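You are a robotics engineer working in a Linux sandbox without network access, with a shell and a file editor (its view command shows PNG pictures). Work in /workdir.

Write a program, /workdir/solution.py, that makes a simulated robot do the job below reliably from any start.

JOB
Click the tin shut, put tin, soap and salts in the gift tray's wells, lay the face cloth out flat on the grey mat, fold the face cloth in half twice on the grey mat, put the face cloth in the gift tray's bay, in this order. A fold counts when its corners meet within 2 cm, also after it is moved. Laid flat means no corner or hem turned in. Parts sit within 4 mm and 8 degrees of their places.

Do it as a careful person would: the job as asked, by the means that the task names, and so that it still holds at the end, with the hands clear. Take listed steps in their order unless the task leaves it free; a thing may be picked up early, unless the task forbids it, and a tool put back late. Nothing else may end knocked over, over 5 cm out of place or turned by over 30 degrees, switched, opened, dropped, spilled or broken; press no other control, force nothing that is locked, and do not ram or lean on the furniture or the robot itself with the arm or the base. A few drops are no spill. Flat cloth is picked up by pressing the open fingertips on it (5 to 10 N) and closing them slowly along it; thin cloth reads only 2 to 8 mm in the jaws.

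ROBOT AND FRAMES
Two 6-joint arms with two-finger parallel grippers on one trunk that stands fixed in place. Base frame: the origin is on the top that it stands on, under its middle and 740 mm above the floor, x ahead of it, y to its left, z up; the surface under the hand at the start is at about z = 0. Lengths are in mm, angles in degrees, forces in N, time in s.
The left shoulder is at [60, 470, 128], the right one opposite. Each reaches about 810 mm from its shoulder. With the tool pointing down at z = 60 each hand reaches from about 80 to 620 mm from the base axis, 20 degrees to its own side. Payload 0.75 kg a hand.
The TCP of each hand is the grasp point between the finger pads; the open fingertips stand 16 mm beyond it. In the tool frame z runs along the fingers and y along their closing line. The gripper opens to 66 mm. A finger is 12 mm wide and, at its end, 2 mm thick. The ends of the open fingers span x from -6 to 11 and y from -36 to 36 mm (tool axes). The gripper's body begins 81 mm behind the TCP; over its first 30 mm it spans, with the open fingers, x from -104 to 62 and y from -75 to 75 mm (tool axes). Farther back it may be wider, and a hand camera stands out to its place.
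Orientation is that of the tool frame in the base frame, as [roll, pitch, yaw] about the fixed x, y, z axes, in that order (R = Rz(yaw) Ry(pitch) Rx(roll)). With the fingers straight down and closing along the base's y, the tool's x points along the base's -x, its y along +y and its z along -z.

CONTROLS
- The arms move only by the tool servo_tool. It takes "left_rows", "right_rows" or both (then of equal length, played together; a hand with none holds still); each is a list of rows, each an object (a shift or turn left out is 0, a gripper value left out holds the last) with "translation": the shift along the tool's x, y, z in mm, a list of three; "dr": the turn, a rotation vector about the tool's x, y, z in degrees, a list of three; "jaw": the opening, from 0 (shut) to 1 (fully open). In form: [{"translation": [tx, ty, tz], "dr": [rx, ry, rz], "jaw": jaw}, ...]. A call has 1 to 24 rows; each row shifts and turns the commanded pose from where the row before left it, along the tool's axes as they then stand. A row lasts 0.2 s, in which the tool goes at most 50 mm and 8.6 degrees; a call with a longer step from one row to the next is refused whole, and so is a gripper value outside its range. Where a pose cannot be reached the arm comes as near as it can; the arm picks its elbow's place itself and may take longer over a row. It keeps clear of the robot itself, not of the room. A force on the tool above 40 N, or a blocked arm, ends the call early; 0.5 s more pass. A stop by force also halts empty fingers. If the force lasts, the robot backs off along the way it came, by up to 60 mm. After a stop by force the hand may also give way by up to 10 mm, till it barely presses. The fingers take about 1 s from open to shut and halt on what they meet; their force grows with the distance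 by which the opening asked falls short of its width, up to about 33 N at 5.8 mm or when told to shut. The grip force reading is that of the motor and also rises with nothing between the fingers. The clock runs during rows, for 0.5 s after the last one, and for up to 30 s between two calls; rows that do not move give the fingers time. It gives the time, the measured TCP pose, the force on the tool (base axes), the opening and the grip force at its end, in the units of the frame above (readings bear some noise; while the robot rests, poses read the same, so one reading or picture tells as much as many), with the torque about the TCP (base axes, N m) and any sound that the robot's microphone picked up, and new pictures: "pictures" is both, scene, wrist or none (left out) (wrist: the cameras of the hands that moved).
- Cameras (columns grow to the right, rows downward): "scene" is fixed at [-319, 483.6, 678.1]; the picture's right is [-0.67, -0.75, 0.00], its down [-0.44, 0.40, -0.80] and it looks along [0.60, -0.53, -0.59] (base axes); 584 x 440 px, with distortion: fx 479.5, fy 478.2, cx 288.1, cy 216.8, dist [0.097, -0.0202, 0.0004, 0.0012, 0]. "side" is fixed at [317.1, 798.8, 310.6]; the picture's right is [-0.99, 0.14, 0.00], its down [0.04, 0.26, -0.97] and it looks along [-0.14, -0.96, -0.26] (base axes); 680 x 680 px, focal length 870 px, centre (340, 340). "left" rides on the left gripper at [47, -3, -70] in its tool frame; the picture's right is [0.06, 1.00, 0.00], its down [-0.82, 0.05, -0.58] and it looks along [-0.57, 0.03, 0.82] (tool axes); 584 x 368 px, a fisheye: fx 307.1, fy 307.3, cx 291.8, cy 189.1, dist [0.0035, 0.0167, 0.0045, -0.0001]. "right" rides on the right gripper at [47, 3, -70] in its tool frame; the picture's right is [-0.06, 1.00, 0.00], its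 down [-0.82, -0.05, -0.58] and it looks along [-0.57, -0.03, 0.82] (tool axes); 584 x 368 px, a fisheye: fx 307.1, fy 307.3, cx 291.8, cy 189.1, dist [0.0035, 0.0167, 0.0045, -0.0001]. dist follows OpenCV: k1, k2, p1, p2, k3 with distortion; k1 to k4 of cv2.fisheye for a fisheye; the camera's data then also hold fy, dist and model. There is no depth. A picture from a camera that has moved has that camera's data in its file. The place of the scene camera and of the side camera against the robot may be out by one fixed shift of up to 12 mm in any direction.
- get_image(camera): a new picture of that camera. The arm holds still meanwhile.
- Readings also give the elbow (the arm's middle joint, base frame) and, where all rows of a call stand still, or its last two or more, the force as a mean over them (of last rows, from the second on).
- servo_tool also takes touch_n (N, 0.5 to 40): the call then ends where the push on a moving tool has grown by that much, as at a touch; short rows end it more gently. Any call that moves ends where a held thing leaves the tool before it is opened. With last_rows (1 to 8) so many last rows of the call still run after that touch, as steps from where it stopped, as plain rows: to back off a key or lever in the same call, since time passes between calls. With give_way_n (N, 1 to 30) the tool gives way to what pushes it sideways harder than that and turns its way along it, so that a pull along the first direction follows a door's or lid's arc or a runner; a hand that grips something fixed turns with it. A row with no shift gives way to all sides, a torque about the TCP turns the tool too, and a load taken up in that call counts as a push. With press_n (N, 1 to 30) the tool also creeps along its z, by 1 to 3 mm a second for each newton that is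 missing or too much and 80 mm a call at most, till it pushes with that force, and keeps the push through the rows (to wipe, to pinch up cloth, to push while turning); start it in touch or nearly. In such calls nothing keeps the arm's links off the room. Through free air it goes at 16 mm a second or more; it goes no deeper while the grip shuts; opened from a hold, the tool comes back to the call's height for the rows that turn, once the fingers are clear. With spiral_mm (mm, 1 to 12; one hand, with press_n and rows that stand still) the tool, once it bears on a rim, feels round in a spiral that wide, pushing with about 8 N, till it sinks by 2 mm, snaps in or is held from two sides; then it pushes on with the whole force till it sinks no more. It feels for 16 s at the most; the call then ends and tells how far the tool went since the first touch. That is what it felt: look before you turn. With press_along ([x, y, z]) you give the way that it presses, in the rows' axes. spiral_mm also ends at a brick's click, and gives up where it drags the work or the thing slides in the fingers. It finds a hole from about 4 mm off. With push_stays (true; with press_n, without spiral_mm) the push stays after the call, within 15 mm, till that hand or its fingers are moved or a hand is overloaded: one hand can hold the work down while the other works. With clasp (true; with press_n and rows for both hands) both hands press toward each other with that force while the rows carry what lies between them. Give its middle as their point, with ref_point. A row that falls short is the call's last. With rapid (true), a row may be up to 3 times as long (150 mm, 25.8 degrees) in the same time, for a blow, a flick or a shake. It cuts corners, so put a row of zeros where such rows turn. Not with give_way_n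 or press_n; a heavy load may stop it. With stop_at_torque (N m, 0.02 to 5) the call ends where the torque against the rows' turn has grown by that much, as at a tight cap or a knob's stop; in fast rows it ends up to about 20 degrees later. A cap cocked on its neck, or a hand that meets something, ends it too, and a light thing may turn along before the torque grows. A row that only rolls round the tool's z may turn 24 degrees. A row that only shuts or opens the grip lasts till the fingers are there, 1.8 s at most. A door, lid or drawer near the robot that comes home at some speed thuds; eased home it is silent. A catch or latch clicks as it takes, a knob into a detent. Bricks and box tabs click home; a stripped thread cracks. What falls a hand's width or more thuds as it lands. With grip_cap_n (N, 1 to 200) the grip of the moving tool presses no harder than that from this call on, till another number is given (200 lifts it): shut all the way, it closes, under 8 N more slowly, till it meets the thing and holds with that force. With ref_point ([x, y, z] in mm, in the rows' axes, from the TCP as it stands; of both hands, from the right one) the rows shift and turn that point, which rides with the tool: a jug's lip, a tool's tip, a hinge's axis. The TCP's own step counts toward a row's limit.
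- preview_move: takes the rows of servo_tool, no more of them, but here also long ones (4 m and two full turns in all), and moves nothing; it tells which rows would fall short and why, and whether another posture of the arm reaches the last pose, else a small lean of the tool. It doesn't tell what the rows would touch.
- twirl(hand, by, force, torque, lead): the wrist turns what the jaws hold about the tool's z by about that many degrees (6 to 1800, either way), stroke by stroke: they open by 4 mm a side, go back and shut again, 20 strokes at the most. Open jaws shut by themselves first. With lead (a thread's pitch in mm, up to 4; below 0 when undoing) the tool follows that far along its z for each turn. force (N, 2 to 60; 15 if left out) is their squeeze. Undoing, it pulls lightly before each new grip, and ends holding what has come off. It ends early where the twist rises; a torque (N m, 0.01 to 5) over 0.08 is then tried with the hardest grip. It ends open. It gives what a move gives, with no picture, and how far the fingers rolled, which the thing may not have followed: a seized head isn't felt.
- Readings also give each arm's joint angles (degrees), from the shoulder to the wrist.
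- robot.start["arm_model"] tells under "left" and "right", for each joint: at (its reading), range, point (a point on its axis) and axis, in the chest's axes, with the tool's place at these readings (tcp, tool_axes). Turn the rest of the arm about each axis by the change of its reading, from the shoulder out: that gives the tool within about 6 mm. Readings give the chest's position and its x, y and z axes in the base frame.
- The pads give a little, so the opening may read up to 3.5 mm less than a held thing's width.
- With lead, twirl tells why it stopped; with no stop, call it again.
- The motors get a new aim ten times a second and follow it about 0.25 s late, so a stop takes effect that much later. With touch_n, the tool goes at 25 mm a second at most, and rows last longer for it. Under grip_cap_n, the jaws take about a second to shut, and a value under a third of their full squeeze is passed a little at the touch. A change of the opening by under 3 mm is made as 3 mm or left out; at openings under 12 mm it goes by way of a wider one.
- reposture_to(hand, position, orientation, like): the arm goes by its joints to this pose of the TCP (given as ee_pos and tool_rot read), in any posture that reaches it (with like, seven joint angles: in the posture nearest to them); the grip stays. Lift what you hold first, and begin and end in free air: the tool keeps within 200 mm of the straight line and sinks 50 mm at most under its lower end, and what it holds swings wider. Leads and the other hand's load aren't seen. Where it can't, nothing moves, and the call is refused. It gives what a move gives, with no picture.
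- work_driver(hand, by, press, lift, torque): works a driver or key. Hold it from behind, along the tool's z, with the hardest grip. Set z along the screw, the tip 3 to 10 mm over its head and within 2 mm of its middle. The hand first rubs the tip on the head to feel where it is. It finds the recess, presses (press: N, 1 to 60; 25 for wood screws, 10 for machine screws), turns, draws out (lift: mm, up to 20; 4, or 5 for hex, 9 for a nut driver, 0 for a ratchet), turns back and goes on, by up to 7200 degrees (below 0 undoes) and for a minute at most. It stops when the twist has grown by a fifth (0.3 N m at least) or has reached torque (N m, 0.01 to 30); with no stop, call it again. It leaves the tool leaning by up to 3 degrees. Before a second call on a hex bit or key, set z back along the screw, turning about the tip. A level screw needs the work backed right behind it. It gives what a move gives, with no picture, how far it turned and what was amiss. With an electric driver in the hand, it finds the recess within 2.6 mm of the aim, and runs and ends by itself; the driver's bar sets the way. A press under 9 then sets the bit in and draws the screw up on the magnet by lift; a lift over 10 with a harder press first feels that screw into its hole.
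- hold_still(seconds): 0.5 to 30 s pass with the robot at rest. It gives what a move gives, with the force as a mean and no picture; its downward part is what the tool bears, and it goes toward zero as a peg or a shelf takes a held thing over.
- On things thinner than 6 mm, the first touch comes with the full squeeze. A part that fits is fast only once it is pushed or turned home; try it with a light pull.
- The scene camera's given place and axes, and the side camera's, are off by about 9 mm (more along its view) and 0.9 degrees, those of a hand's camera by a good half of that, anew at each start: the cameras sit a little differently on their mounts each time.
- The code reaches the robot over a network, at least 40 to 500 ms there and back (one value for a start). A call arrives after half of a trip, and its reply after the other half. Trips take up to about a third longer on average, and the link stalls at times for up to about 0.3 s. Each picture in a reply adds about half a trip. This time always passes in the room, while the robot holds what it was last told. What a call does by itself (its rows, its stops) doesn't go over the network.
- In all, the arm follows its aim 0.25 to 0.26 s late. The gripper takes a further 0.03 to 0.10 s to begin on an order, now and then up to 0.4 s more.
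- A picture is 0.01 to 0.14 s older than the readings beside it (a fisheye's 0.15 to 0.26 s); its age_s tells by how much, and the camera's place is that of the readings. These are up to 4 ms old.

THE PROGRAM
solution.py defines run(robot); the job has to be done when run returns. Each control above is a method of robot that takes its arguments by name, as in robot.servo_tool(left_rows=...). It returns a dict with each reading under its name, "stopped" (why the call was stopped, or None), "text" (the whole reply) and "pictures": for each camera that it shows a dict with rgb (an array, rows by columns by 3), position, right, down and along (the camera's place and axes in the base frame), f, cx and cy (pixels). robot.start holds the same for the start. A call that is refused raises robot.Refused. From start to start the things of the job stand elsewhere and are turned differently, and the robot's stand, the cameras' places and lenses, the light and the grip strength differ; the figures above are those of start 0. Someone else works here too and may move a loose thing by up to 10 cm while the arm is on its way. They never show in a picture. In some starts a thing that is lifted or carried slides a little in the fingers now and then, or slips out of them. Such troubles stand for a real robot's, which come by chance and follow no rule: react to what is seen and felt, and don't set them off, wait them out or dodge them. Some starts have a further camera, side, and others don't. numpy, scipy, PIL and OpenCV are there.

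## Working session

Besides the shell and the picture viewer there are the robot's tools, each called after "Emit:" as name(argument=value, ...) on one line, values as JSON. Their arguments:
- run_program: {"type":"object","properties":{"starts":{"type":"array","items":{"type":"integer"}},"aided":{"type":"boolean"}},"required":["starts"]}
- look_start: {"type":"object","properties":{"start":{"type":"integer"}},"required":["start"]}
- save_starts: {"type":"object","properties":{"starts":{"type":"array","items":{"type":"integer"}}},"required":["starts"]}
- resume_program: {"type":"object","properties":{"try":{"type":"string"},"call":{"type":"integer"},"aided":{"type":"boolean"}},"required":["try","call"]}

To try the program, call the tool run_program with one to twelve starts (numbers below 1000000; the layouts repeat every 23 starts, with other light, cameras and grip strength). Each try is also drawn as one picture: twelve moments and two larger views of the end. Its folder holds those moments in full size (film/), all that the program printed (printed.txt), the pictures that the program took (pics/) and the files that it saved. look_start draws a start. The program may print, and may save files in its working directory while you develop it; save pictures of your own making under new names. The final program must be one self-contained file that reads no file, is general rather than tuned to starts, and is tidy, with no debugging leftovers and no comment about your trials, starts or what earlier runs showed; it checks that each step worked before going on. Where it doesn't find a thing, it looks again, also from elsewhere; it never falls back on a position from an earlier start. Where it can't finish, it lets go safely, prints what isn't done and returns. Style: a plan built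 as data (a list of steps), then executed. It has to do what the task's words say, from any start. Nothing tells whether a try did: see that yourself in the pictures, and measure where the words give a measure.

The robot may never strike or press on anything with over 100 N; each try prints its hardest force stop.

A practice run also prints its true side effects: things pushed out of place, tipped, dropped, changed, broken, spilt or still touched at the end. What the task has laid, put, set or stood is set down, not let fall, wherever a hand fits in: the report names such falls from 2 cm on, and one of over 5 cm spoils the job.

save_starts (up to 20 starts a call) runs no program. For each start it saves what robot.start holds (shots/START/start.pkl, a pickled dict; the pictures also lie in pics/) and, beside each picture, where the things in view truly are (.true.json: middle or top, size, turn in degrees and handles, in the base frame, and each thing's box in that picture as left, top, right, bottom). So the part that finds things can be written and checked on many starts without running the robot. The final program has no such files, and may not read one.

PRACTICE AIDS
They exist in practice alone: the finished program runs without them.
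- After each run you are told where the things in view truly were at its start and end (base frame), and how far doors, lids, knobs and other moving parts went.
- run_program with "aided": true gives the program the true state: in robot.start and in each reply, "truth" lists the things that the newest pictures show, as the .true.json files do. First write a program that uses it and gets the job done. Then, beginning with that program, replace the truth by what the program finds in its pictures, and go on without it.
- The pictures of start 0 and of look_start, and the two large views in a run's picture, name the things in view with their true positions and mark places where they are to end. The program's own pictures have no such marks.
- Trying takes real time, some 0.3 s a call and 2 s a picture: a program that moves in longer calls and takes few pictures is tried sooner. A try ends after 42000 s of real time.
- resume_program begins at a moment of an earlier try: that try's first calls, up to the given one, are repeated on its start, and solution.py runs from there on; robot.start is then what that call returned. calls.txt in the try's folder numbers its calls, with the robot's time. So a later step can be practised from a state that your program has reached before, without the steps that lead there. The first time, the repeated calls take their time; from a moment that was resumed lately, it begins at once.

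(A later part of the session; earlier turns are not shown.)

```bash
cd /workdir; cat src/g_packer.py
```

```text
# ---------------------------------------------------------------- handling tin, lid, soap and salts

class Hold:
    """A part in the jaws: its frame in the tool's, and how the camera saw it when it was taken."""

    def __init__(self, part, local, seen):
        self.part, self.local, self.seen = part, local, seen

    def pose(self, foot, yaw):
        """The hand's pose that has the part's foot at this point."""
        pose = stance(foot, foot[2], yaw)
        pose[:3] += foot - (tool_frame(pose) @ self.local)[:3, 3]
        return pose


class Packer:
    """The left hand's work with the small parts."""

    VIEWS = ((270, 60, -5), (270, -60, -5), (330, 150, -15), (330, -130, -15), (400, 0, -25), (400, 120, -30))

    def __init__(self, world):
        self.world, self.rig, self.arm = world, world.rig, world.rig.left
        self.places = {}
        self.seated = set()

    # ------------------------------------------------------------ seeing

    def ground(self, point):
        """The height of what a part would stand on at a point; None far from the tray."""
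        local = carry(inverse(self.world.tray), raised(point, 0))
        if outside_box(local, (0, 0), TRAY_SIZE) > 0:
            return 0.0 if norm(local) < 350 and norm(point[:2]) > 65 else None
        return BAY_FLOOR if outside_box(local, BAY_CENTRE, BAY_SIZE) < 0 else TRAY_TOP

    def well(self, part):
        centre, depth = WELLS[part]
        return self.world.tray @ flat_frame(*centre, 0, TRAY_TOP - depth)

    def picture(self, hold=None, search=False):
        """The newest picture; the tray's place is brought up to date from it."""
        camera = self.world.camera(self.arm)
        places = dict(self.places)
        if hold:
            places[hold.part] = self.arm.true_tool() @ hold.local
        hidden = sum(cover(camera, carry(place, part.bulk)) for part, place in places.items()) > 0
        self.tray_seen = self.world.follow_tray(camera, hidden, search)
        self.places.update({part: self.well(part) for part in self.seated})
        return camera

    def spot(self, part, camera, hold=None, least=0.55):
        """Update a part's place from a picture if it shows better than `least`; its score then, else 0."""
        view = PartView(part, camera)
        if hold:
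            view.clear &= ~ndimage.binary_dilation(hold.part.colour(camera.rgb) > 0.3, iterations=3)
        place, score = view.near(self.places[part]) if part in self.places else (None, 0.0)
        if score < 0.8:
            elsewhere = view.search(self.ground)
            place, score = elsewhere if elsewhere[1] > score + 0.12 else (place, score)
        print("   spot", part.name, "%.2f" % score, None if place is None else carry(inverse(self.world.tray), place[:3, 3]))  # DEBUG
        if score <= least:
            return 0.0
        self.places[part] = place
        return score

    def find(self, *parts):
        """Look over the tray, from further places if need be, till all these parts have shown well."""
        scores = dict.fromkeys(parts, 0.55)
        for distance, twist, tilt in self.VIEWS:
            if self.world.look(self.arm, carry(self.world.tray, raised(BAY_CENTRE, 0)), distance, twist, tilt):
                camera = self.picture(search=True)
                for part in {*self.places, *parts} - self.seated if self.tray_seen else ():
                    least = scores.get(part, 0.8)
                    scores[part] = self.spot(part, camera, least=min(least, 0.85)) or least
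                if min(scores.values()) >= 0.8:
                    return
        missing = [part.name for part in parts if scores[part] == 0.55]
        if missing:
            raise Trouble(" and ".join(missing) + " could not be found")

    def in_jaws(self, part, local):
        """Where the newest picture shows the held part in the tool's frame, or None."""
        camera = Camera(self.rig.reply["pictures"][self.arm.side])
        camera.place = self.arm.mount
        seen, score = PartView(part, camera).near(local, rises=True)
        print("   in jaws", "%.2f" % score, seen[:3, 3] - local[:3, 3], self.arm.gap)  # DEBUG
        return seen if score > 0.5 and self.grips(part) else None

    def grips(self, part):
        return self.arm.gap > part.width - 6

    # ------------------------------------------------------------ planning

    def finger_room(self, part, pose, opening):
        """How far the opened fingers stay from the other parts and from the tray's walls."""
        fingers = pose[:2] + np.outer([-1, 1], across(heading(pose[3]))) * (opening / 2 + 3)
        room = [norm(fingers - place[:2, 3]).min() - other.radius - 6 - 0.3 * (place[2, 3] + other.height - pose[2])
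                for other, place in self.places.items()
                if other is not part and place[2, 3] + other.height > pose[2] - 3
                and norm(place[:2, 3] - pose[:2]) > 15]
        if pose[2] < TRAY_TOP + 1.5:
            local = carry(inverse(self.world.tray), raised(fingers, 0))
            walls = np.maximum(-outside_box(local, BAY_CENTRE, BAY_SIZE), outside_box(local, (0, 0), TRAY_SIZE))
            room.append(walls.min() - 7)
        return min(room + [10.0])

    def best_stance(self, part, place, opening, goal=None):
        """The hand's pose for a part at `place` that also suits `goal`; a round part is not turned on the way."""
        goal = place if goal is None else goal
        spin = 0 if part.round else wrap(bearing(goal[:, 1]) - bearing(place[:, 1]), 180)
        over_walls = np.clip(TRAY_TOP + 2 - place[2, 3], part.grip_height, max(part.height - 8, part.grip_height))
        choices = []
        for more in range(0, 360, 15 if part.round else 180):
            yaw = self.arm.facing(place[:2, 3], bearing(place[:, 1]) + more)
            for height in {part.grip_height, over_walls}:
                first, last = (stance(spot[:2, 3], spot[2, 3] + height, yaw + turned)
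                               for spot, turned in ((place, 0), (goal, spin)))
                room = min(self.finger_room(part, first, opening), self.finger_room(part, last, part.width + 12))
                choices.append((abs(yaw + spin / 2 - self.arm.outward(first)) / 60 + height / 4 - room, first, last))
        for _, first, last in sorted(choices, key=lambda choice: choice[0]):
            if self.world.can_stand(self.arm, first, 20) and self.world.can_stand(self.arm, last, 20):
                return first
        if goal is place:
            raise Trouble(part.name + " is out of reach")
        return self.best_stance(part, place, opening)

    def route(self, hold, start, end):
        """A path of poses that keeps the held part and the fingers clear of the other parts."""
        foot = min((tool_frame(pose) @ hold.local)[2, 3] for pose in (start, end))
        tall = [(other, place) for other, place in self.places.items() if place[2, 3] + other.height > foot - 4]
        reach = max(hold.part.radius, hold.part.width / 2 + 12) + 5
        for side in sorted(range(-120, 121, 20), key=abs):
            middle = shifted((start + end) / 2, across(unit(end[:2] - start[:2])) * side)
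            if self.world.can_stand(self.arm, middle) and all(
                    distance_to_leg(place[:2, 3], a[:2], b[:2]) > other.radius + reach
                    for other, place in tall for a, b in ((start, middle), (middle, end))):
                return [start, middle, end]
        rise = max([place[2, 3] + other.height + 8 - foot for other, place in tall] + [0])
        return [shifted(start, up=rise), shifted(end, up=rise), end]

    def free_spot(self, part):
        """The place in the bay that is farthest from its walls and from the other parts."""
        def room(place):
            walls = -outside_box(carry(inverse(self.world.tray), place[:3, 3]), BAY_CENTRE, BAY_SIZE)
            return min([walls] + [norm(other[:2, 3] - place[:2, 3]) - 30
                                  for key, other in self.places.items() if key is not part])
        return max((self.world.tray @ flat_frame(BAY_CENTRE[0] + x, BAY_CENTRE[1] + y, 0, BAY_FLOOR)
                    for x in range(-50, 51, 25) for y in range(-50, 51, 25)), key=room)

    # ------------------------------------------------------------ acting

    def rise(self, jaw=None):
        pose = self.arm.goal
        self.rig.go(self.arm, shifted(pose, up=max(95 - pose[2], 30)), speed=120, jaw=jaw)

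    def pick(self, part, goal=None):
        """Take a part after two close looks at it; None if it is not where it was or is not held."""
        arm, opening = self.arm, min(part.width + 20, FULL_GAP)
        grasp = self.best_stance(part, self.places[part], opening, goal)
        top = self.places[part][2, 3] + part.height
        hover = shifted(grasp, heading(grasp[3]) * (-35 if part is SALTS else 0), max(85, top + 25) - grasp[2])
        self.world.travel(arm, hover, height=95, jaw=FULL_GAP, rest=2, pictures="wrist")
        for close in (False, True):
            before = self.places[part]
            if (not self.spot(part, self.picture(), least=0.4)
                    or norm((self.places[part] - before)[:2, 3]) > (4 if close else 15)):
                self.rise()
                return None
            place = self.places[part]
            grasp[:2] = place[:2, 3]
            if not part.round:
                grasp[3] += wrap(bearing(place[:, 1]) - grasp[3], 180)
            if not close:
                self.rig.go(arm, shifted(grasp, up=top + 9 - grasp[2]), speed=90, rest=2, pictures="wrist")
        self.rig.lower(arm, grasp, (10, 4.5, 0), jaw=opening)
        self.rig.stay([arm], 3, jaw=0, pictures="wrist")
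        local = inverse(arm.true_tool()) @ flat_frame(*place[:2, 3], arm.pose()[3] + 90, place[2, 3])
        local[1, 3] = 0
        seen = self.in_jaws(part, local)
        if seen is None:
            self.let_go(part)
            return None
        del self.places[part]
        return Hold(part, seen if norm((seen - local)[:3, 3]) > 6 else local, seen)

    def let_go(self, part):
        self.rig.stay([self.arm], jaw=min(part.width + 12, FULL_GAP))
        self.rise()

    def bring(self, hold, place, rim, aside=0.0):
        """Carry the held part over `place`, or `aside` of it, a little above `rim`; False if it is lost."""
        arm, part, now = self.arm, hold.part, self.arm.goal
        yaw = now[3] + (0 if part.round else wrap(bearing(place[:, 1]) - now[3], 180))
        seated = hold.pose(place[:3, 3], yaw)
        if not self.world.can_stand(arm, seated) or self.finger_room(part, seated, part.width + 12) < 0:
            yaw = self.best_stance(part, place, part.width + 12)[3]
        point = place[:2, 3] + heading(yaw) * aside
        tops = [other[2, 3] + key.height - 6 for key, other in self.places.items()
                if aside and norm(other[:2, 3] - point) < key.radius + part.radius + 15]
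        end = hold.pose(raised(point, max(rim, TRAY_TOP, *tops) + 14), yaw)
        start = shifted(now, up=max(end[2] - now[2], 0))
        return self.rig.go(arm, start, *self.route(hold, start, end), speed=90, rest=2, pictures="wrist")

    def slide(self, hold):
        """Allow for what the part has slid in the jaws; how far it slid, or None if it is gone."""
        seen = self.in_jaws(hold.part, hold.seen) if self.arm.side in self.rig.reply["pictures"] else None
        if seen is None:
            return None
        slid = (seen - hold.seen)[:3, 3] * [1, 0, 1]
        if norm(slid) > 1.2:
            hold.local, hold.seen = frame(slid) @ hold.local, seen
        return norm(slid)

    def feel_in(self, hold, place, rim):
        """Lower the part into a seat, circling lightly on its rim; True if it got down to `place`."""
        arm = self.arm
        yaw = arm.goal[3] + (0 if hold.part.round else wrap(bearing(place[:, 1]) - arm.goal[3], 180))
        mouth, depth = hold.pose(raised(place[:2, 3], rim), yaw), rim - place[2, 3]
        circles = [shifted(mouth, heading(45 * k) * (1.2 + 0.11 * k), -2 - 0.09 * k) for k in range(16)]
        if not (self.rig.lower(arm, mouth, (9.5, 5.5, 2)) and self.rig.play(
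                {arm: [mouth] + [shifted(mouth, up=-2)] * 2 + circles + [shifted(mouth, up=-5)] * 3})):
            return False
        print("   felt", arm.pose() - mouth, arm.force)  # DEBUG
        if arm.pose()[2] > mouth[2] - 2.2:
            return False
        mouth[:2] = (mouth[:2] + arm.pose()[:2]) / 2
        if depth > 14 and not (self.rig.lower(arm, mouth, (-8,)) and arm.force[2] < 6.5 and arm.pose()[2] < mouth[2] - 5):
            return False
        print("   half", arm.pose() - mouth, arm.force)  # DEBUG
        self.rig.lower(arm, mouth, (-depth,))
        print("   down", arm.pose() - mouth, arm.force)  # DEBUG
        return arm.pose()[2] < mouth[2] - depth + 2.5

    def set_down(self, hold):
        """Put the held part back on the bay's floor."""
        place = self.free_spot(hold.part)
        if self.bring(hold, place, TRAY_TOP) and self.grips(hold.part):
            self.slide(hold)
            self.rig.lower(self.arm, hold.pose(place[:3, 3], self.arm.goal[3]), (6, -1))
        self.places[hold.part] = place
        self.let_go(hold.part)

    def seat(self, part):
        """The frame that a part is to get to, and the height of the rim round it."""
        if part is LID:
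            tin = self.places[TIN]
            return tin @ frame([0, 0, TIN.height - 6.5]), tin[2, 3] + TIN.height
        return self.well(part), TRAY_TOP

    def deliver(self, part):
        """Carry a part into its seat, which is looked at once more on the way, and let it go."""
        hold = self.pick(part, self.seat(part)[0])
        if hold is None:
            return False
        touched = False
        for _ in range(4):
            place, rim = self.seat(part)
            self.bring(hold, place, rim, 40 if part is LID else 0)
            slid = self.slide(hold)
            if not self.grips(part):
                self.rise(jaw=FULL_GAP)
                return False
            if slid is None or (touched and slid > 2.5):
                break
            camera = self.picture(hold, search=True)
            if not (self.spot(TIN, camera, hold) if part is LID else self.tray_seen):
                break
            if norm((self.seat(part)[0] - place)[:2, 3]) > 10:
                continue
            place, rim = self.seat(part)
            if part is LID and not (self.bring(hold, place, rim) and self.slide(hold) is not None):
                continue
            if self.feel_in(hold, place, rim):
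                self.let_go(part)
                if part is not LID:
                    self.places[part] = place
                return True
            touched = True
        self.set_down(hold)
        return False

    # ------------------------------------------------------------ the steps

    def press_lid(self):
        """Press the lid home with shut fingers, harder till it snaps."""
        arm, place = self.arm, self.places[SHUT_TIN]
        touch = stance(place[:2, 3], place[2, 3] + SHUT_TIN.height + 2, arm.goal[3])
        self.world.travel(arm, shifted(touch, up=25), jaw=0, rest=4)
        self.rig.lower(arm, touch, (8, 2))
        snaps = self.rig.snaps
        for force in (14, 30):
            if self.rig.snaps == snaps:
                self.rig.stay([arm], 12, press_n=force)
        self.rise()

    def shut_tin(self):
        self.find(TIN, LID, SOAP, SALTS)
        for _ in range(5):
            snaps = self.rig.snaps
            if self.deliver(LID):
                self.places[SHUT_TIN] = self.places.pop(TIN)
                if self.rig.snaps == snaps:
                    self.press_lid()
                if self.rig.snaps > snaps:
                    return
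                self.places[TIN] = self.places.pop(SHUT_TIN)
                self.places[LID] = self.places[TIN] @ frame([0, 0, TIN.height - 4])
                hold = self.pick(LID)
                if hold:
                    self.set_down(hold)
            self.find(TIN, LID)
        raise Trouble("the tin did not click shut")

    def sits_in_well(self, part):
        """Whether a close look shows the part down in its well."""
        for _ in range(2):
            pose = self.best_stance(part, self.well(part), 0)
            self.world.travel(self.arm, stance(pose[:2] - heading(pose[3]) * 30, 100, pose[3]), height=100,
                              jaw=FULL_GAP, rest=2, pictures="wrist")
            before = self.world.tray
            camera = self.picture(search=True)
            if norm((self.world.tray - before)[:2, 3]) < 10:
                break
        place, score = PartView(part.sunk(WELLS[part][1]), camera).near(self.well(part), rises=True)
        off = inverse(self.well(part)) @ place
        print("!  sits", part.name, "%.2f" % score, off[:3, 3], "%.1f" % bearing(off[:, 0]))  # DEBUG
        return score > 0.55 and norm(off[:2, 3]) < 5 and off[2, 3] < 0.65 * WELLS[part][1]

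    def find_tray(self):
        for distance, twist, tilt in self.VIEWS:
            if self.world.look(self.arm, self.world.tray[:2, 3], distance + 40, twist, tilt):
                self.picture(search=True)
                if self.tray_seen:
                    return
        raise Trouble("the gift tray could not be found")

    def wall_grip(self, shift):
        """A pose astride the bay's wall, as nearly in line with the tray's middle and the shift as may be."""
        tray, half = self.world.tray, np.array(TRAY_SIZE) / 2 - 3
        spots = [((side * half[0], y), 90) for side in (-1, 1) for y in range(-115, 11, 25)]
        spots += [((x, -half[1]), 0) for x in range(-75, 76, 25)]
        spots = [(carry(tray, raised(local, 0))[:2], bearing(tray[:, 0]) + yaw) for local, yaw in spots]
        for point, yaw in sorted(spots, key=lambda spot: abs((spot[0] - tray[:2, 3]) @ across(shift))):
            pose = stance(point, BAY_FLOOR + 7, self.arm.facing(point, yaw, 180))
            if all(self.world.can_stand(self.arm, shifted(pose, share * shift), 30) for share in (0, 1)):
                return pose
        raise Trouble("the gift tray's wall is out of reach")

    def slide_tray(self, point):
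        """Slide the tray by its wall till its middle is at that point."""
        for _ in range(4):
            self.find_tray()
            shift = point - self.world.tray[:2, 3]
            print("!  tray off", shift, "%.1f" % bearing(self.world.tray[:, 0]))  # DEBUG
            if norm(shift) < 12:
                return
            pose = self.wall_grip(shift)
            self.world.travel(self.arm, shifted(pose, up=45), jaw=26, rest=3)
            if self.rig.lower(self.arm, pose, (18, 0)):
                self.rig.stay([self.arm], 3, jaw=0)
                if self.arm.gap > 2 and self.rig.go(self.arm, shifted(pose, shift + unit(shift) * 9), speed=50):
                    self.world.places[TRAY] = frame(raised(shift, 0)) @ self.world.tray
                self.rig.stay([self.arm], 2, jaw=24)
            self.rise()
        raise Trouble("the gift tray would not slide")

    def fill_well(self, part):
        for attempt in range(6):
            if attempt or part not in self.places:
                self.find(part)
            over_well = norm((self.places[part] - self.well(part))[:2, 3]) < 8
            if over_well and self.sits_in_well(part) or self.deliver(part) and self.sits_in_well(part):
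                self.seated.add(part)
                return
            print("! again", part.name)  # DEBUG
        raise Trouble(part.name + " did not go into the well")
```

```bash
cd /workdir; grep -nE "^!|felt|half|down \[|deep|seat" runs/067_start218/trace.txt | cut -c1-150 | head -60; echo; grep -nE "^!|felt|half|down \[|deep|seat" runs/067_start212/trace.txt | cut -c1-150 | head -30
```

```text
1:! V 9
72:   felt [-0.5 -0.9 -5.7  0.  -0.1 -0.1] [ 2.9 -7.  -0.7]
73:   half [-0.3 -0.5 -5.7  0.  -0.1 -0.1] [ 2.9 -7.  -0.7]
75:   down [-0.5  0.  -6.5  0.  -0.1 -0.1] [ 0.8 -1.9  1.2]
101:   felt [-0.4 -0.3 -2.6  0.1 -0.1 -0.2] [ 2.7 -3.3 -0.5]
102:   half [-0.2 -0.2 -2.6  0.1 -0.1 -0.2] [ 2.7 -3.3 -0.5]
104:   down [  0.1   0.3 -12.3   0.3   0.1   0.1] [-0.2  2.   9.3]
109:!  sits the tin 0.97 [-1.1  0.   0.6] 0.0
124:! again the soap
147:   felt [ 1.2 -1.6 -1.6  0.1  0.4 -0.4] [ 4.1 -3.8  3.9]
156:! again the soap
183:   felt [ 1.2 -1.1 -4.5 -0.4 -0.1  0.2] [ 5.2 -4.2 -1.4]
184:   half [ 0.6 -0.6 -4.5 -0.4 -0.1  0.2] [ 5.2 -4.2 -1.4]
186:   down [ -0.3  -0.1 -10.6  -0.2   0.1  -0. ] [0.2 0.1 2.8]
191:!  sits the soap 0.93 [ 0.3 -3.2  0.4] -0.4
216:! again the salts
244:! again the salts
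272:! again the salts
300:! again the salts
328:! again the salts
356:! again the salts
357:! could not put the salts in their well: the salts did not go into the well
360:! not done: put the salts in their well; make room on the mat; lay the face cloth out flat; fold the face cloth in half; fold the face cloth in ha

1:! V 2
67:   felt [ 1.9 -1.4 -6.1  0.3 -0.2  0.1] [ 3.7 -6.8 -1.2]
68:   half [ 1.  -0.7 -6.1  0.3 -0.2  0.1] [ 3.7 -6.8 -1.2]
70:   down [ 0.5  0.1 -6.6 -0.  -0.1 -0.1] [ 5.4 -7.9  0.5]
96:   felt [-0.9 -0.6 -6.4 -0.  -0.   0.2] [ 2.9 -8.4 -2.4]
97:   half [-0.5 -0.3 -6.4 -0.  -0.   0.2] [ 2.9 -8.4 -2.4]
99:   down [-0.  -0.9 -9.4 -0.1  0.  -0.1] [ 1.  -1.7  1.9]
107:   felt [-0.5 -0.9 -6.1 -0.1 -0.1 -0. ] [ 3.8 -7.8 -2.5]
108:   half [-0.2 -0.5 -6.1 -0.1 -0.1 -0. ] [ 3.8 -7.8 -2.5]
110:   down [-0.2 -1.1 -9.3 -0.2  0.1 -0.3] [ 0.  -0.8  3.6]
118:   felt [ 0.9 -0.4 -4.4 -0.   0.1  0. ] [ 2.6 -8.2 -1.6]
119:   half [ 0.5 -0.2 -4.4 -0.   0.1  0. ] [ 2.6 -8.2 -1.6]
121:   down [  0.4  -0.6 -11.   -0.1   0.1   0.1] [0.3 0.3 2.2]
126:!  sits the tin 0.97 [-0.1 -0.5  1.7] 0.0
145:   felt [-0.8 -1.1 -5.9  0.3 -0.2  0. ] [ 2.6 -4.9 -1.1]
146:   half [-0.4 -0.6 -5.9  0.3 -0.2  0. ] [ 2.6 -4.9 -1.1]
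148:   down [-0.1 -0.4 -8.7  0.2  0.   0.1] [ 0.7 -0.7  3.1]
153:!  sits the soap 0.97 [-0.8  1.4  1.8] -0.1
172:   felt [ 0.4 -0.2 -4.8  0.1 -0.1 -0. ] [ 4.2 -5.3 -0.8]
174:   half [-0.1  0.8 -7.2  0.3  0.1 -0.3] [ 2.4 -1.9  3.6]
176:   down [ -0.3  -0.  -18.   -0.3  -0.3   0.2] [ 1.  -1.2  3.7]
181:!  sits the salts 0.94 [2.8 0.5 4.5] -0.0
204:!  sheet 0.66 [249. 298. 267. 188.] 39.9 True <0.67 [101 266 272 262]>
221:!  sheet 1.00 [281. 280. 282. 278.] 4.7 True <1.00 [275 273 275 277]>
222:!  place [-21. -10.] 2 10
223:!  draw [ 118. -131.] [-28. -13.]
235:!  sheet 1.01 [278. 283. 283. 283.] 3.9 True <1.00 [273 270 276 276]>
236:!  place [-0.  1.] 2 -5
240:!  plan 53 [(4, 45, 8), (8, 45, 4)] -12,-281,3 -284,-263,4 -279,7,3 -3,-5,7
244:!  corner [-5.2 -3.4]
```

```bash
cd /workdir; sed -n 110,250p runs/067_start218/trace.txt | cut -c1-150; sed -n 134,152p runs/067_start212/trace.txt | cut -c1-150
```

```text
#56 t150.8 w254 L [247.4  70.6  99.5] F[0. 0. 3.] g63.7/0 ['left'] 
   tray 75 0.62 [ 0.2 -0.9]
   spot the soap 0.84 [ 47.7 -82.5   6. ]
#57 t152.6 w258 L [246.   71.1  58.6] F[ 1. -0.  4.] g63.7/0 ['left'] 
   tray 68 0.82 [ 0.1 -0.2]
   spot the soap 0.95 [ 47.8 -82.2   6. ]
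#58 t153.8 w259 L [245.5  70.2  54. ] F[ 1. -2.  3.] g59.5/0  
#59 t154.8 w260 L [245.8  69.3  48.6] F[-0. -2.  3.] g59.5/0  
#60 t155.9 w261 L [245.9  70.8  43.4] F[ 2. -2.  4.] g59.5/0  
#61 t157.6 w265 L [246.   71.   42.9] F[-2.  2.  6.] g38.8/32 ['left'] 
   in jaws 0.95 [-0.3 -0.1  1.5] 38.8
#62 t159.8 w269 L [249.  105.2  72.4] F[ 0. -0.  0.] g0.0/26 ['left'] stopped in row 6 (left hand): the held thing left the tool; the commanded pose i
   in jaws -0.01 [ 3.3 -1.8 -1.3] 0.0
#63 t161.2 w270 L [248.8 107.  111.8] F[ 0.  1. -3.] g65.5/0  
! again the soap
#64 t166.6 w277 L [164.7 137.8 166.3] F[ 2. -8.  0.] g65.5/0 ['left'] 
   tray 213 0.76 [-0.  -0.4]
   spot the soap 0.90 [ 49.6 -81.7   6. ]
   spot the salts 0.93 [51.5 15.2  6. ]
#65 t172.4 w284 L [245.8  69.6 102.3] F[ 1. -2.  4.] g65.5/0 ['left'] 
   tray 68 0.57 [-0.4  0.9]
   spot the soap 0.77 [ 47.9 -82.8   6. ]
#66 t174.2 w287 L [246.8  70.9  60.6] F[ 1. -0.  4.] g65.5/0 ['left'] 
   tray 60 0.71 [ 0.5 -0.3]
   spot the soap 0.80 [ 47.6 -82.4   6. ]
#67 t175.5 w288 L [246.1  70.7  53.7] F[ 1. -1.  4.] g60.5/0  
#68 t176.6 w289 L [245.   70.7  48.7] F[ 1. -1.  3.] g60.5/0  
#69 t177.6 w291 L [245.7  70.5  43.8] F[ 1. -2.  2.] g60.5/0  
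#70 t179.2 w294 L [245.7  70.6  43.5] F[0. 4. 4.] g38.8/33 ['left'] 
   in jaws 0.95 [-0.6 -0.2  1.5] 38.8
#71 t183.4 w302 L [332.4 242.   71.8] F[-5.  3. -1.] g38.8/33 ['left'] 
   in jaws 0.92 [-2.5 -0.1  0.9] 38.8
   tray 88 0.36 [-1.5  1. ]
#72 t185.3 w306 L [332.7 246.9  69.8] F[ 5. -4. -1.] g38.8/33  
#73 t186.3 w308 L [333.3 247.4  67.8] F[ 2. -2.  2.] g38.8/33  
#74 t187.4 w309 L [333.4 246.2  65.3] F[ 1. -1.  3.] g38.8/33  
#75 t192.4 w318 L [334.5 244.9  60. ] F[ 4. -4.  4.] g38.8/33  
   felt [ 1.2 -1.6 -1.6  0.1  0.4 -0.4] [ 4.1 -3.8  3.9]
#76 t194.5 w323 L [332.7 247.   71.3] F[ 1. -0. -5.] g38.8/33 ['left'] 
   in jaws 0.95 [ 2.9 -0.  -0.6] 38.8
#77 t198.1 w331 L [198.7 130.2  73.7] F[-2.  6. -1.] g38.8/33 ['left'] 
   in jaws 0.98 [-0.2 -0.1 -0.1] 38.8
#78 t199.6 w333 L [199.7 130.4  50.2] F[-0. -2.  3.] g38.8/33  
#79 t200.6 w335 L [199.7 129.8  43.9] F[-0.  1.  7.] g38.8/33  
#80 t202.5 w338 L [199.7 129.8  43.9] F[ 1. -2.  0.] g52.1/0  
#81 t203.9 w340 L [200.1 130.  110.3] F[-0. -0. -4.] g52.1/0  
! again the soap
#82 t209.3 w347 L [165.8 139.9 165.3] F[ 0. -0. -4.] g66.1/0 ['left'] 
   tray 215 0.75 [ 1.1 -1.5]
   spot the soap 0.73 [-24.  -63.4   6. ]
   spot the salts 0.94 [51.5 15.3  6. ]
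#83 t214.5 w353 L [273.  196.9 163. ] F[-3.  4. -1.] g66.1/0 ['left'] 
   tray 191 0.74 [0.  0.8]
   spot the soap 0.85 [-26.  -65.8   6. ]
   spot the salts 0.92 [50.8 13.5  6. ]
#84 t216.8 w357 L [200.2 130.3 102.6] F[ 0. -2.  3.] g66.1/0 ['left'] 
   tray 95 0.69 [ 0.6 -1.5]
   spot the soap 0.92 [-26.1 -65.4   6. ]
#85 t218.7 w360 L [199.1 129.9  61.7] F[ 0. -0.  3.] g66.1/0 ['left'] 
   tray 78 0.60 [-0.4 -0.8]
   spot the soap 0.95 [-26.2 -63.7   6. ]
#86 t219.9 w362 L [198.8 129.7  53.3] F[-0. -1.  3.] g59.8/0  
#87 t220.9 w363 L [198.8 130.1  47.2] F[ 0. -0.  3.] g59.8/0  
#88 t222.1 w365 L [199.3 129.5  43.1] F[ 0. -1.  4.] g59.8/0  
#89 t223.7 w368 L [199.3 130.1  42.4] F[-0.  1.  5.] g38.8/33 ['left'] 
   in jaws 0.95 [-0.  -0.1  1.2] 38.8
#90 t227.5 w375 L [330.2 241.4  72.3] F[-4.  4. -1.] g38.8/33 ['left'] 
   in jaws 0.95 [-0.1 -0.   0.1] 38.8
   tray 96 0.38 [-0.7  3.2]
#91 t229.6 w380 L [332.6 244.6  69.6] F[ 1. -2.  3.] g38.8/33  
#92 t230.6 w384 L [333.4 244.6  66.3] F[ 2. -2.  2.] g38.8/33  
#93 t231.7 w386 L [332.4 244.9  61.9] F[-1.  1.  1.] g38.8/32  
#94 t236.7 w398 L [333.7 243.1  55.8] F[ 5. -4. -1.] g38.8/33  
   felt [ 1.2 -1.1 -4.5 -0.4 -0.1  0.2] [ 5.2 -4.2 -1.4]
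   half [ 0.6 -0.6 -4.5 -0.4 -0.1  0.2] [ 5.2 -4.2 -1.4]
#95 t237.9 w401 L [332.8 243.6  49.7] F[0. 0. 3.] g38.8/32  
   down [ -0.3  -0.1 -10.6  -0.2   0.1  -0. ] [0.2 0.1 2.8]
#96 t239.0 w403 L [332.6 243.7  49.5] F[ 1. -2.  3.] g52.1/0  
#97 t240.4 w405 L [332.5 244.7 110.6] F[-0. -0. -4.] g52.1/0  
#98 t241.8 w407 L [351.2 267.9 117.1] F[ 2. -1. -4.] g66.1/0 ['left'] 
   tray 187 0.69 [-0.1  0.7]
!  sits the soap 0.93 [ 0.3 -3.2  0.4] -0.4
#99 t245.7 w414 L [294.9 174.5 110.9] F[-1.  0.  3.] g66.1/0 ['left'] 
   tray 121 0.68 [ 0.1 -1.4]
   spot the salts 0.93 [50.9 13.7  6. ]
#100 t247.5 w417 L [312.7 143.9  94.1] F[-5.  6.  0.] g66.1/0 ['left'] 
   tray 92 0.61 [-0.2  0.4]
   spot the salts 0.85 [50.8 14.1  6. ]
#101 t249.3 w420 L [312.6 143.5  58.9] F[ 1. -1.  3.] g45.1/0  
#102 t250.4 w422 L [312.3 143.6  52.4] F[-1.  0.  3.] g45.1/0  
#103 t251.4 w423 L [313.8 143.4  48.7] F[ 1. -1.  4.] g45.1/0  
#104 t253.0 w428 L [313.7 143.7  48.3] F[ 1. -1.  4.] g23.4/33 ['left'] 
   in jaws 0.95 [ 0.5 -0.3 -2.7] 23.4
#105 t256.0 w436 L [390.6 200.1  80.5] F[-6.  5. -1.] g23.4/33 ['left'] 
   in jaws 0.94 [-0.2 -0.   2.6] 23.4
   tray 45 0.26 [309.3 191.3]
   tray 48 0.24 [274.3 236.1]
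   tray 22 0.42 [-3.2  2. ]
   tray 45 0.19 [184.5 -59.7]
   tray 19 0.37 [-2.8  1.9]
#106 t260.2 w451 L [240.5 132.6  81.4] F[ 4. -8. -1.] g23.4/33 ['left'] 
   in jaws 0.90 [ 0.2 -0.1 -2. ] 23.4
#107 t261.8 w453 L [239.7 132.4  55.9] F[ 1. -2.  2.] g23.4/33  
#108 t262.8 w455 L [239.5 132.3  48.7] F[ 0. -0. 10.] g23.4/33  
#109 t264.2 w457 L [239.1 132.1  48.6] F[ 1. -2.  1.] g37.4/0  
#110 t265.7 w459 L [240.  133.2 109.5] F[ 1. -2. -5.] g37.4/0  
! again the salts
#111 t268.7 w463 L [166.8 138.8 164.6] F[ 3. -5. -1.] g66.1/0 ['left'] 
   tray 202 0.81 [ 1.  -1.7]
   spot the salts 0.93 [  0.1 -39.6   6. ]
#112 t272.6 w468 L [225.9 166.4 110.3] F[-1. -1.  4.] g66.1/0 ['left'] 
   tray 141 0.71 [-0.4  0.2]
   spot the salts 0.94 [  0.1 -40.6   6. ]
#113 t274.4 w471 L [239.4 134.5  94.6] F[-2.  4.  0.] g66.1/0 ['left'] 
   tray 126 0.73 [0.2 0.5]
   spot the salts 0.87 [ -0.4 -40.4   6. ]
#114 t276.2 w473 L [237.6 131.1  59.5] F[ 1. -1.  3.] g45.1/0  
#115 t277.2 w474 L [237.4 131.6  52.9] F[ 0. -1.  3.] g45.1/0  
#116 t278.3 w475 L [238.3 132.1  48.5] F[ 0. -2.  3.] g45.1/0  
#117 t279.9 w478 L [238.7 133.2  47.3] F[-1.  1.  4.] g23.4/33 ['left'] 
   in jaws 0.95 [ 0.6 -0.1 -3.2] 23.4
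#118 t283.6 w485 L [388.8 200.1  78.7] F[-7.  5. -1.] g23.4/33 ['left'] 
   in jaws 0.94 [-0.4 -0.   2.4] 23.4
   tray 44 0.28 [316.4 153.2]
   tray 48 0.25 [289.5 202.9]
   tray 51 0.20 [266.1 124.3]
   tray 19 0.34 [-2.5  2.5]
   tray 19 0.34 [-2.5  2.5]
#119 t287.7 w492 L [237.5 131.1  80.5] F[ 4. -9. -2.] g23.4/33 ['left'] 
   in jaws 0.87 [ 0.5 -0.2 -2.8] 23.4
#120 t289.2 w494 L [239.3 131.7  55.1] F[ 1. -1.  2.] g23.4/33  
#121 t290.2 w496 L [238.7 132.5  50.6] F[-1.  0. 15.] g23.4/32  
#122 t292.1 w499 L [238.4 132.3  50.7] F[-0. -1.  0.] g37.4/0  
#123 t293.5 w501 L [238.6 134.1 107.9] F[ 0. -1. -5.] g37.4/0  
! again the salts
#124 t297.2 w505 L [166.8 137.6 164. ] F[ 2. -5. -1.] g66.1/0 ['left'] 
   tray 195 0.79 [ 0.1 -0.6]
   spot the salts 0.92 [  1.  -39.8   6. ]
#125 t301.0 w510 L [225.4 163.9 108.4] F[ 0. -1.  3.] g66.1/0 ['left'] 
   tray 156 0.80 [-0.1  0.4]
   spot the salts 0.95 [  0.7 -40.9   6. ]
#71 t184.8 w313 L [359.4 291.6  46.3] F[ 1. -0.  4.] g60.2/0  
#72 t186.0 w314 L [359.1 290.3  41.2] F[0. 0. 4.] g60.2/0  
#73 t187.7 w318 L [358.4 290.6  39.9] F[ 1. -1.  5.] g39.2/32 ['left'] 
   in jaws 0.97 [-0.2 -0.3  0.2] 39.2
#74 t192.0 w325 L [185.9 208.7  71.8] F[ 4. -7. -1.] g39.2/32 ['left'] 
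   in jaws 0.97 [ 0.4 -0.1 -0.1] 39.2
   tray 48 0.51 [-1.6 -1.5]
#75 t193.5 w328 L [186.9 206.1  68.3] F[-3.  5.  0.] g39.2/32  
#76 t194.7 w329 L [187.8 204.4  64. ] F[-4.  5. -1.] g39.2/32  
#77 t195.8 w331 L [188.6 202.6  61.4] F[ 0. -0.  3.] g39.2/32  
#78 t201.0 w342 L [186.6 203.2  52.5] F[ 3. -5. -1.] g39.2/32  
   felt [-0.8 -1.1 -5.9  0.3 -0.2  0. ] [ 2.6 -4.9 -1.1]
   half [-0.4 -0.6 -5.9  0.3 -0.2  0. ] [ 2.6 -4.9 -1.1]
#79 t202.2 w345 L [186.8 203.4  49.7] F[ 1. -1.  3.] g39.2/32  
   down [-0.1 -0.4 -8.7  0.2  0.   0.1] [ 0.7 -0.7  3.1]
#80 t203.3 w347 L [187.1 202.5  48.8] F[ 1. -2.  2.] g52.1/0  
#81 t204.9 w349 L [187.2 204.6 111.1] F[ 0. -1. -5.] g52.1/0  
#82 t206.2 w352 L [160.9 197.3 117.7] F[ 2. -6. -2.] g66.1/0 ['left'] 
   tray 180 0.77 [-0.2 -0.5]
```

View /workdir/runs/067_start218/film.png

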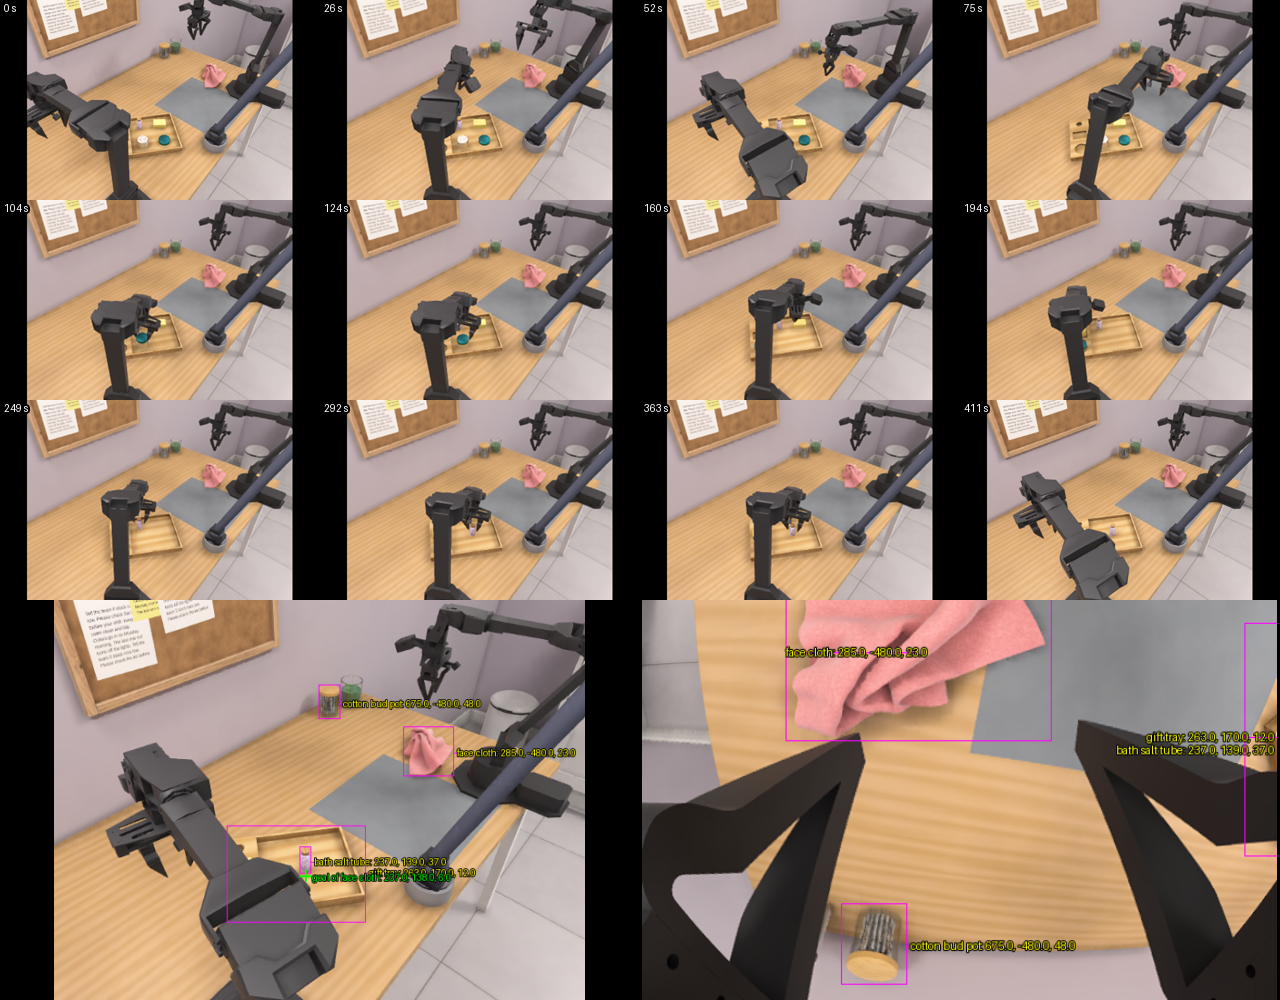

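```bash
cd /workdir; cat src/d_world.py; ls runs/067_start218/pics | sed -n 1,80p | tr '\n' ' '
```

```text
# ---------------------------------------------------------------- looking and calibrating

HAND_POINTS = np.array([[x, y, z] for x, y, z in (
    (3, -36, 12), (3, 36, 12), (3, -50, -45), (3, 50, -45), (25, -75, -85), (25, 75, -85), (-25, -75, -85),
    (-25, 75, -85), (62, 0, -85), (-104, -25, -95), (-104, 25, -95), (-104, 0, -140), (0, 0, -140), (0, 0, -200))])


def room_for_hand(pose, bases):
    """How far a hand at this pose stays from the mast and the arms' bases."""
    points = carry(tool_frame(pose), HAND_POINTS)
    mast = norm(points[:, :2] + np.outer(np.maximum(points[:, 2] - 80, 0), [0.3, 0]))
    room = (mast - np.interp(points[:, 2], [60, 75, 95, 110], [50, 35, 35, 24])).min()
    for base in bases:
        room = min(room, (norm(points[:, :2] - base) - np.where(points[:, 2] < 25, 112, 78)).min())
    return room


def room_between(first, second):
    """How far two hands at these poses stay from each other."""
    way = unit(first[:2] - second[:2])
    near, far = (carry(tool_frame(pose), HAND_POINTS)[:, :2] @ way for pose in (second, first))
    return far.min() - near.max()


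class Sighting:
    """A shape seen by a hand's camera, with the arm's readings at that moment."""

    def __init__(self, arm, thing, fit, play):
        self.arm, self.thing, self.local = arm, thing, fit.local
        self.joints, self.read = arm.joints, arm.read
        spread = 0.36 * np.linalg.inv(fit.information + np.diag([1e-3] * 3 + [1e-2] * 3))
        spread += np.diag(np.repeat(play, 3) ** 2)
        self.whiten = np.linalg.cholesky(np.linalg.inv(spread)).T


class World:
    """Where tray and mat are, and the arms' calibration against them."""

    def __init__(self, rig):
        self.rig = rig
        self.arms = (rig.left, rig.right)
        self.places = {}
        self.sightings = []

    @property
    def tray(self):
        return self.places[TRAY]

    @property
    def mat(self):
        return self.places[MAT]

    def can_stand(self, arm, pose, room=15):
        return room_for_hand(pose, [other.base for other in self.arms]) > room and arm.reaches(pose)

    def headroom(self, pose):
        """How far the hand's body stays above the tray and the filled wells."""
        points = carry(inverse(self.tray) @ tool_frame(pose), HAND_POINTS[2:])
        tops = np.where(outside_box(points, (0, 0), TRAY_SIZE) < 12, TRAY_TOP, 0.0)
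        tops[outside_box(points, (0, TIN_WELL[1]), (186, 60)) < 18] = 68
        return (points[:, 2] - tops).min()

    def rest_pose(self, arm):
        """Out of the other arm's way, high over the table."""
        point = arm.base + [210, -0.1 * arm.base[1]]
        return stance(point, 220, arm.outward(point))

    def park(self, arm, **options):
        rest = self.rest_pose(arm)
        if norm(arm.goal[:3] - rest[:3]) > 5 and not self.travel(arm, rest, **options):
            free = stance(arm.goal[:2] + [60, 0], arm.goal[2] + 80, arm.goal[3])
            if not (self.rig.go(arm, free, speed=80) and self.travel(arm, rest, **options)):
                raise Trouble("the " + arm.side + " arm is held up")

    def within_reach(self, arm, pose):
        """The pose, drawn at its height toward the arm's rest as far as it must be."""
        way = (self.rest_pose(arm) - pose) * [1, 1, 0, 1, 1, 1]
        return next((pose + way * share for share in np.arange(0, 1, 0.04) if arm.reaches(pose + way * share)), pose)

    def travel(self, arm, pose, height=110, speed=220, **options):
        """Go to a pose by way of a safe height."""
        path = []
        if norm(pose[:2] - arm.goal[:2]) > 30:
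            first, last = (shifted(end, up=max(height - end[2], 0)) for end in (arm.goal, pose))
            count = math.ceil(max(norm((last - first)[:3]) / 88, norm((last - first)[3:]) / 21))
            shares = np.linspace(0, 1, count + 1)[int(arm.goal[2] >= height):count + int(pose[2] < height)]
            path = [self.within_reach(arm, first + (last - first) * share) for share in shares]
        return self.rig.go(arm, *path, pose, speed=speed, **options)

    def vantage(self, arm, target, distance, twist, tilt, aim):
        """A pose near the wished one whose camera sees `target` at the angle `aim` from the fingers' line."""
        wishes = sorted(((abs(more) / 30 + abs(lean) / 8 + (1 - near) * 14, more, lean, near)
                         for more in range(-150, 151, 30) for lean in (-16, -8, 0, 8, 16, 32, 48)
                         for near in (1.0, 0.9, 0.8)))
        for _, more, lean, near in wishes:
            yaw = arm.outward(target) + twist + more
            pose = stance((0, 0), 0, yaw, heading(yaw) * (tilt + lean))
            tool = tool_frame(pose)
            sight = tool[:3, :3] @ turn([0, -aim, 0])[:, 2]
            pose[:3] += raised(target, 0) - sight * distance * near - carry(tool, arm.mount[:3, 3])
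            if pose[2] > 100 and abs(tilt + lean) < 40 and self.can_stand(arm, pose, 40):
                return pose
        return None

    def camera(self, arm):
        """The arm's newest picture, placed by the calibration."""
        if arm.side not in self.rig.reply["pictures"]:
            self.rig.stay([arm], 2, pictures="wrist")
        camera = Camera(self.rig.reply["pictures"][arm.side])
        camera.place = arm.true_tool() @ arm.mount
        return camera

    def look(self, arm, target, distance, twist, tilt, aim=30):
        """A picture of the target by that arm's camera, or None if it cannot get there."""
        pose = self.vantage(arm, target, distance, twist, tilt, aim)
        if pose is None:
            return None
        other = self.arms[arm is self.arms[0]]
        if norm(other.goal[:2] - pose[:2]) < 330:
            self.park(other)
        self.travel(arm, pose, rest=2, jaw=FULL_GAP, pictures="wrist")
        return self.camera(arm)

    def clear_for(self, thing, camera):
        """The pixels in which nothing known hides the thing's edges."""
        clear = clear_mask(camera.rgb) & ~ndimage.binary_dilation(cloth_mask(camera.rgb), iterations=4)
        if thing is MAT and TRAY in self.places:
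            clear &= ~box_mask(camera, self.tray, TRAY_SIZE, TRAY_TOP, 15)
        return clear

    def level(self, place):
        return flat_frame(place[0, 3], place[1, 3], bearing(place[:, 0]))

    def discover(self, arm, thing, spots, part):
        """Search the table for a thing, from one spot after another."""
        for spot, twist in spots:
            for enough in (part, 0.7 * part):
                camera = self.look(arm, spot, 430, twist, -28)
                if camera is None:
                    break
                fit = thing.find(camera, self.clear_for(thing, camera))
                if thing.trusts(fit, enough):
                    self.places[thing] = self.level(camera.place @ fit.local)
                    self.note(arm, thing, fit)
                    return True
                if not thing.trusts(fit, 0.2):
                    break
                spot = (camera.place @ fit.local)[:2, 3]
        return False

    def note(self, arm, thing, fit):
        self.sightings.append(Sighting(arm, thing, fit, (0.1, 0.05) if thing is None else (0.7, 0.15)))
        self.adjust()

    def sight(self, arm, thing, camera):
        """Add the picture's view of a thing that is already known to the calibration."""
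        clear = self.clear_for(thing, camera)
        fit = max((thing.fit(camera, self.places[thing], reach, clear) for reach in (8, 24)),
                  key=lambda fit: fit.agreed)
        if thing.trusts(fit, 0.25) and norm((camera.place @ fit.local - self.places[thing])[:3, 3]) < 45:
            self.note(arm, thing, fit)
            return True
        return False

    def follow_tray(self, camera, hidden=False, search=False):
        """Update the tray's place from a picture; False if the picture does not bear it out."""
        clear = clear_mask(camera.rgb) & ~ndimage.binary_dilation(cloth_mask(camera.rgb) | hidden, iterations=4)
        fits = [TRAY.fit(camera, self.tray, reach, clear, True) for reach in (8, 24)]
        if search and max(fit.share for fit in fits) < 0.5:
            fits += [TRAY.fit(camera, place, 12, clear, True) for place in TRAY.search(camera, clear)]
        for fit in sorted(fits, key=lambda fit: -fit.agreed * fit.share):
            place = self.level(camera.place @ fit.local)
            moved = norm((place - self.tray)[:2, 3])
            share, agreed = (0.2, 14) if moved < 2 else (0.3, 25) if moved < 8 else (0.5, 70)
            print("   tray", fit.agreed, "%.2f" % fit.share, (inverse(self.tray) @ place)[:2, 3])  # DEBUG
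            if fit.share > share and fit.agreed > agreed:
                self.places[TRAY] = place
                return True
        return False

    def sight_fingers(self, arm, camera):
        """Tie the camera to the fingertips that it sees."""
        fit = finger_edges(arm.gap).fit(camera, camera.place @ inverse(arm.mount), 8, np.ones(camera.rgb.shape[:2]))
        if fit.share > 0.8:
            self.note(arm, None, fit)

    def adjust(self):
        """Fit joint offsets, camera mounts and the things' places to all sightings."""
        things = list(self.places)
        priors = np.tile([1.0, 0.7, 0.7, 2.5, 2.5, 2.5, 5, 5, 5, 0.5, 0.5, 0.5], 2)

        def unpack(values):
            arms = {arm: (part[:6], arm.given_mount @ nudge(part[6:]))
                    for arm, part in zip(self.arms, values[:24].reshape(2, 12))}
            places = {thing: self.places[thing] @ flat_frame(*part)
                      for thing, part in zip(things, values[24:].reshape(-1, 3))}
            return arms, places

        def misses(values):
            arms, places = unpack(values)
            rows = [values[:24] / priors]
            for seen in self.sightings:
                offsets, mount = arms[seen.arm]
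                expected = inverse(mount)
                if seen.thing is not None:
                    expected = expected @ inverse(seen.arm.correction(seen.joints, offsets) @ seen.read)
                    expected = expected @ places[seen.thing]
                miss = expected @ inverse(seen.local)
                rows.append(seen.whiten @ np.r_[miss[:3, 3], turn_of(miss[:3, :3])])
            return np.concatenate(rows)

        mounts = [inverse(arm.given_mount) @ arm.mount for arm in self.arms]
        values = [np.r_[arm.offsets, mount[:3, 3], turn_of(mount[:3, :3])] for arm, mount in zip(self.arms, mounts)]
        solved = least_squares(misses, np.concatenate(values + [np.zeros(3 * len(things))]),
                               loss="soft_l1", f_scale=2.0, max_nfev=12, ftol=1e-3)
        arms, self.places = unpack(solved.x)
        for arm, (offsets, mount) in arms.items():
            before = arm.pose()
            arm.offsets, arm.mount = offsets, mount
            arm.goal = arm.goal + arm.pose() - before
        print("   adjust", len(self.sightings), "chi %.2f" % np.abs(solved.fun).mean(), np.abs(solved.fun).max().round(1), solved.x[:24], self.tray[:2, 3])  # DEBUG

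    def survey(self):
        """Find tray and mat, and calibrate each arm on several views of them."""
        left, right = self.arms
        self.rig.move({arm: [self.rest_pose(arm)] for arm in self.arms}, speed=220, jaw=FULL_GAP)
        if not self.discover(left, TRAY, [((260, 170), 90), ((260, 20), 150), ((200, 280), -150), ((400, 170), 150),
                                          ((150, 120), 150)], 0.45):
            raise Trouble("the gift tray was not found")
        for distance, twist, tilt in ((350, 150, -25), (260, 60, -5), (240, -30, 0), (330, -130, -15)):
            camera = self.look(left, self.tray[:2, 3], distance, twist, tilt)
            if camera is not None and self.sight(left, TRAY, camera) and tilt >= -5:
                camera.place = left.true_tool() @ left.mount
                self.sight_fingers(left, camera)
        if not self.discover(right, MAT, [((190, -170), -150), ((190, -170), 150), ((300, -250), -150),
                                          ((250, -50), -150), ((250, -350), 150)], 0.5):
            raise Trouble("the grey mat was not found")
        between = (self.tray[:2, 3] + self.mat[:2, 3]) / 2
        for arm, target, distance, twist, tilt in (
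                (right, self.mat[:2, 3], 370, -60, -20), (right, between, 350, 0, 10),
                (right, self.mat[:2, 3], 400, 60, -20), (right, self.mat[:2, 3], 310, 150, -5),
                (left, between, 380, -150, -35), (left, self.mat[:2, 3], 370, 0, 12)):
            camera = self.look(arm, target, distance, twist, tilt)
            for thing in (MAT, TRAY) if camera is not None else ():
                self.sight(arm, thing, camera)
                camera.place = arm.true_tool() @ arm.mount
            if camera is not None and arm is right and tilt >= -5:
                self.sight_fingers(arm, camera)
000_left.json 000_left.png 000_right.json 000_right.png 000_scene.json 000_scene.png 000_side.json 000_side.png 002_left.json 002_left.png 003_left.json 003_left.png 005_left.json 005_left.png 006_left.json 006_left.png 008_left.json 008_left.png 009_right.json 009_right.png 011_right.json 011_right.png 013_right.json 013_right.png 014_right.json 014_right.png 019_right.json 019_right.png 026_left.json 026_left.png 027_left.json 027_left.png 029_left.json 029_left.png 030_left.json 030_left.png 032_left.json 032_left.png 033_left.json 033_left.png 038_left.json 038_left.png 039_left.json 039_left.png 041_left.json 041_left.png 057_left.json 057_left.png 058_left.json 058_left.png 063_left.json 063_left.png 064_left.json 064_left.png 074_left.json 074_left.png 075_left.json 075_left.png 077_left.json 077_left.png 081_left.json 081_left.png 082_left.json 082_left.png 085_left.json 085_left.png 086_left.json 086_left.png 088_left.json 088_left.png 092_left.json 092_left.png 093_left.json 093_left.png 099_left.json 099_left.png 101_left.json 101_left.png 106_left.json 106_left.png 
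```

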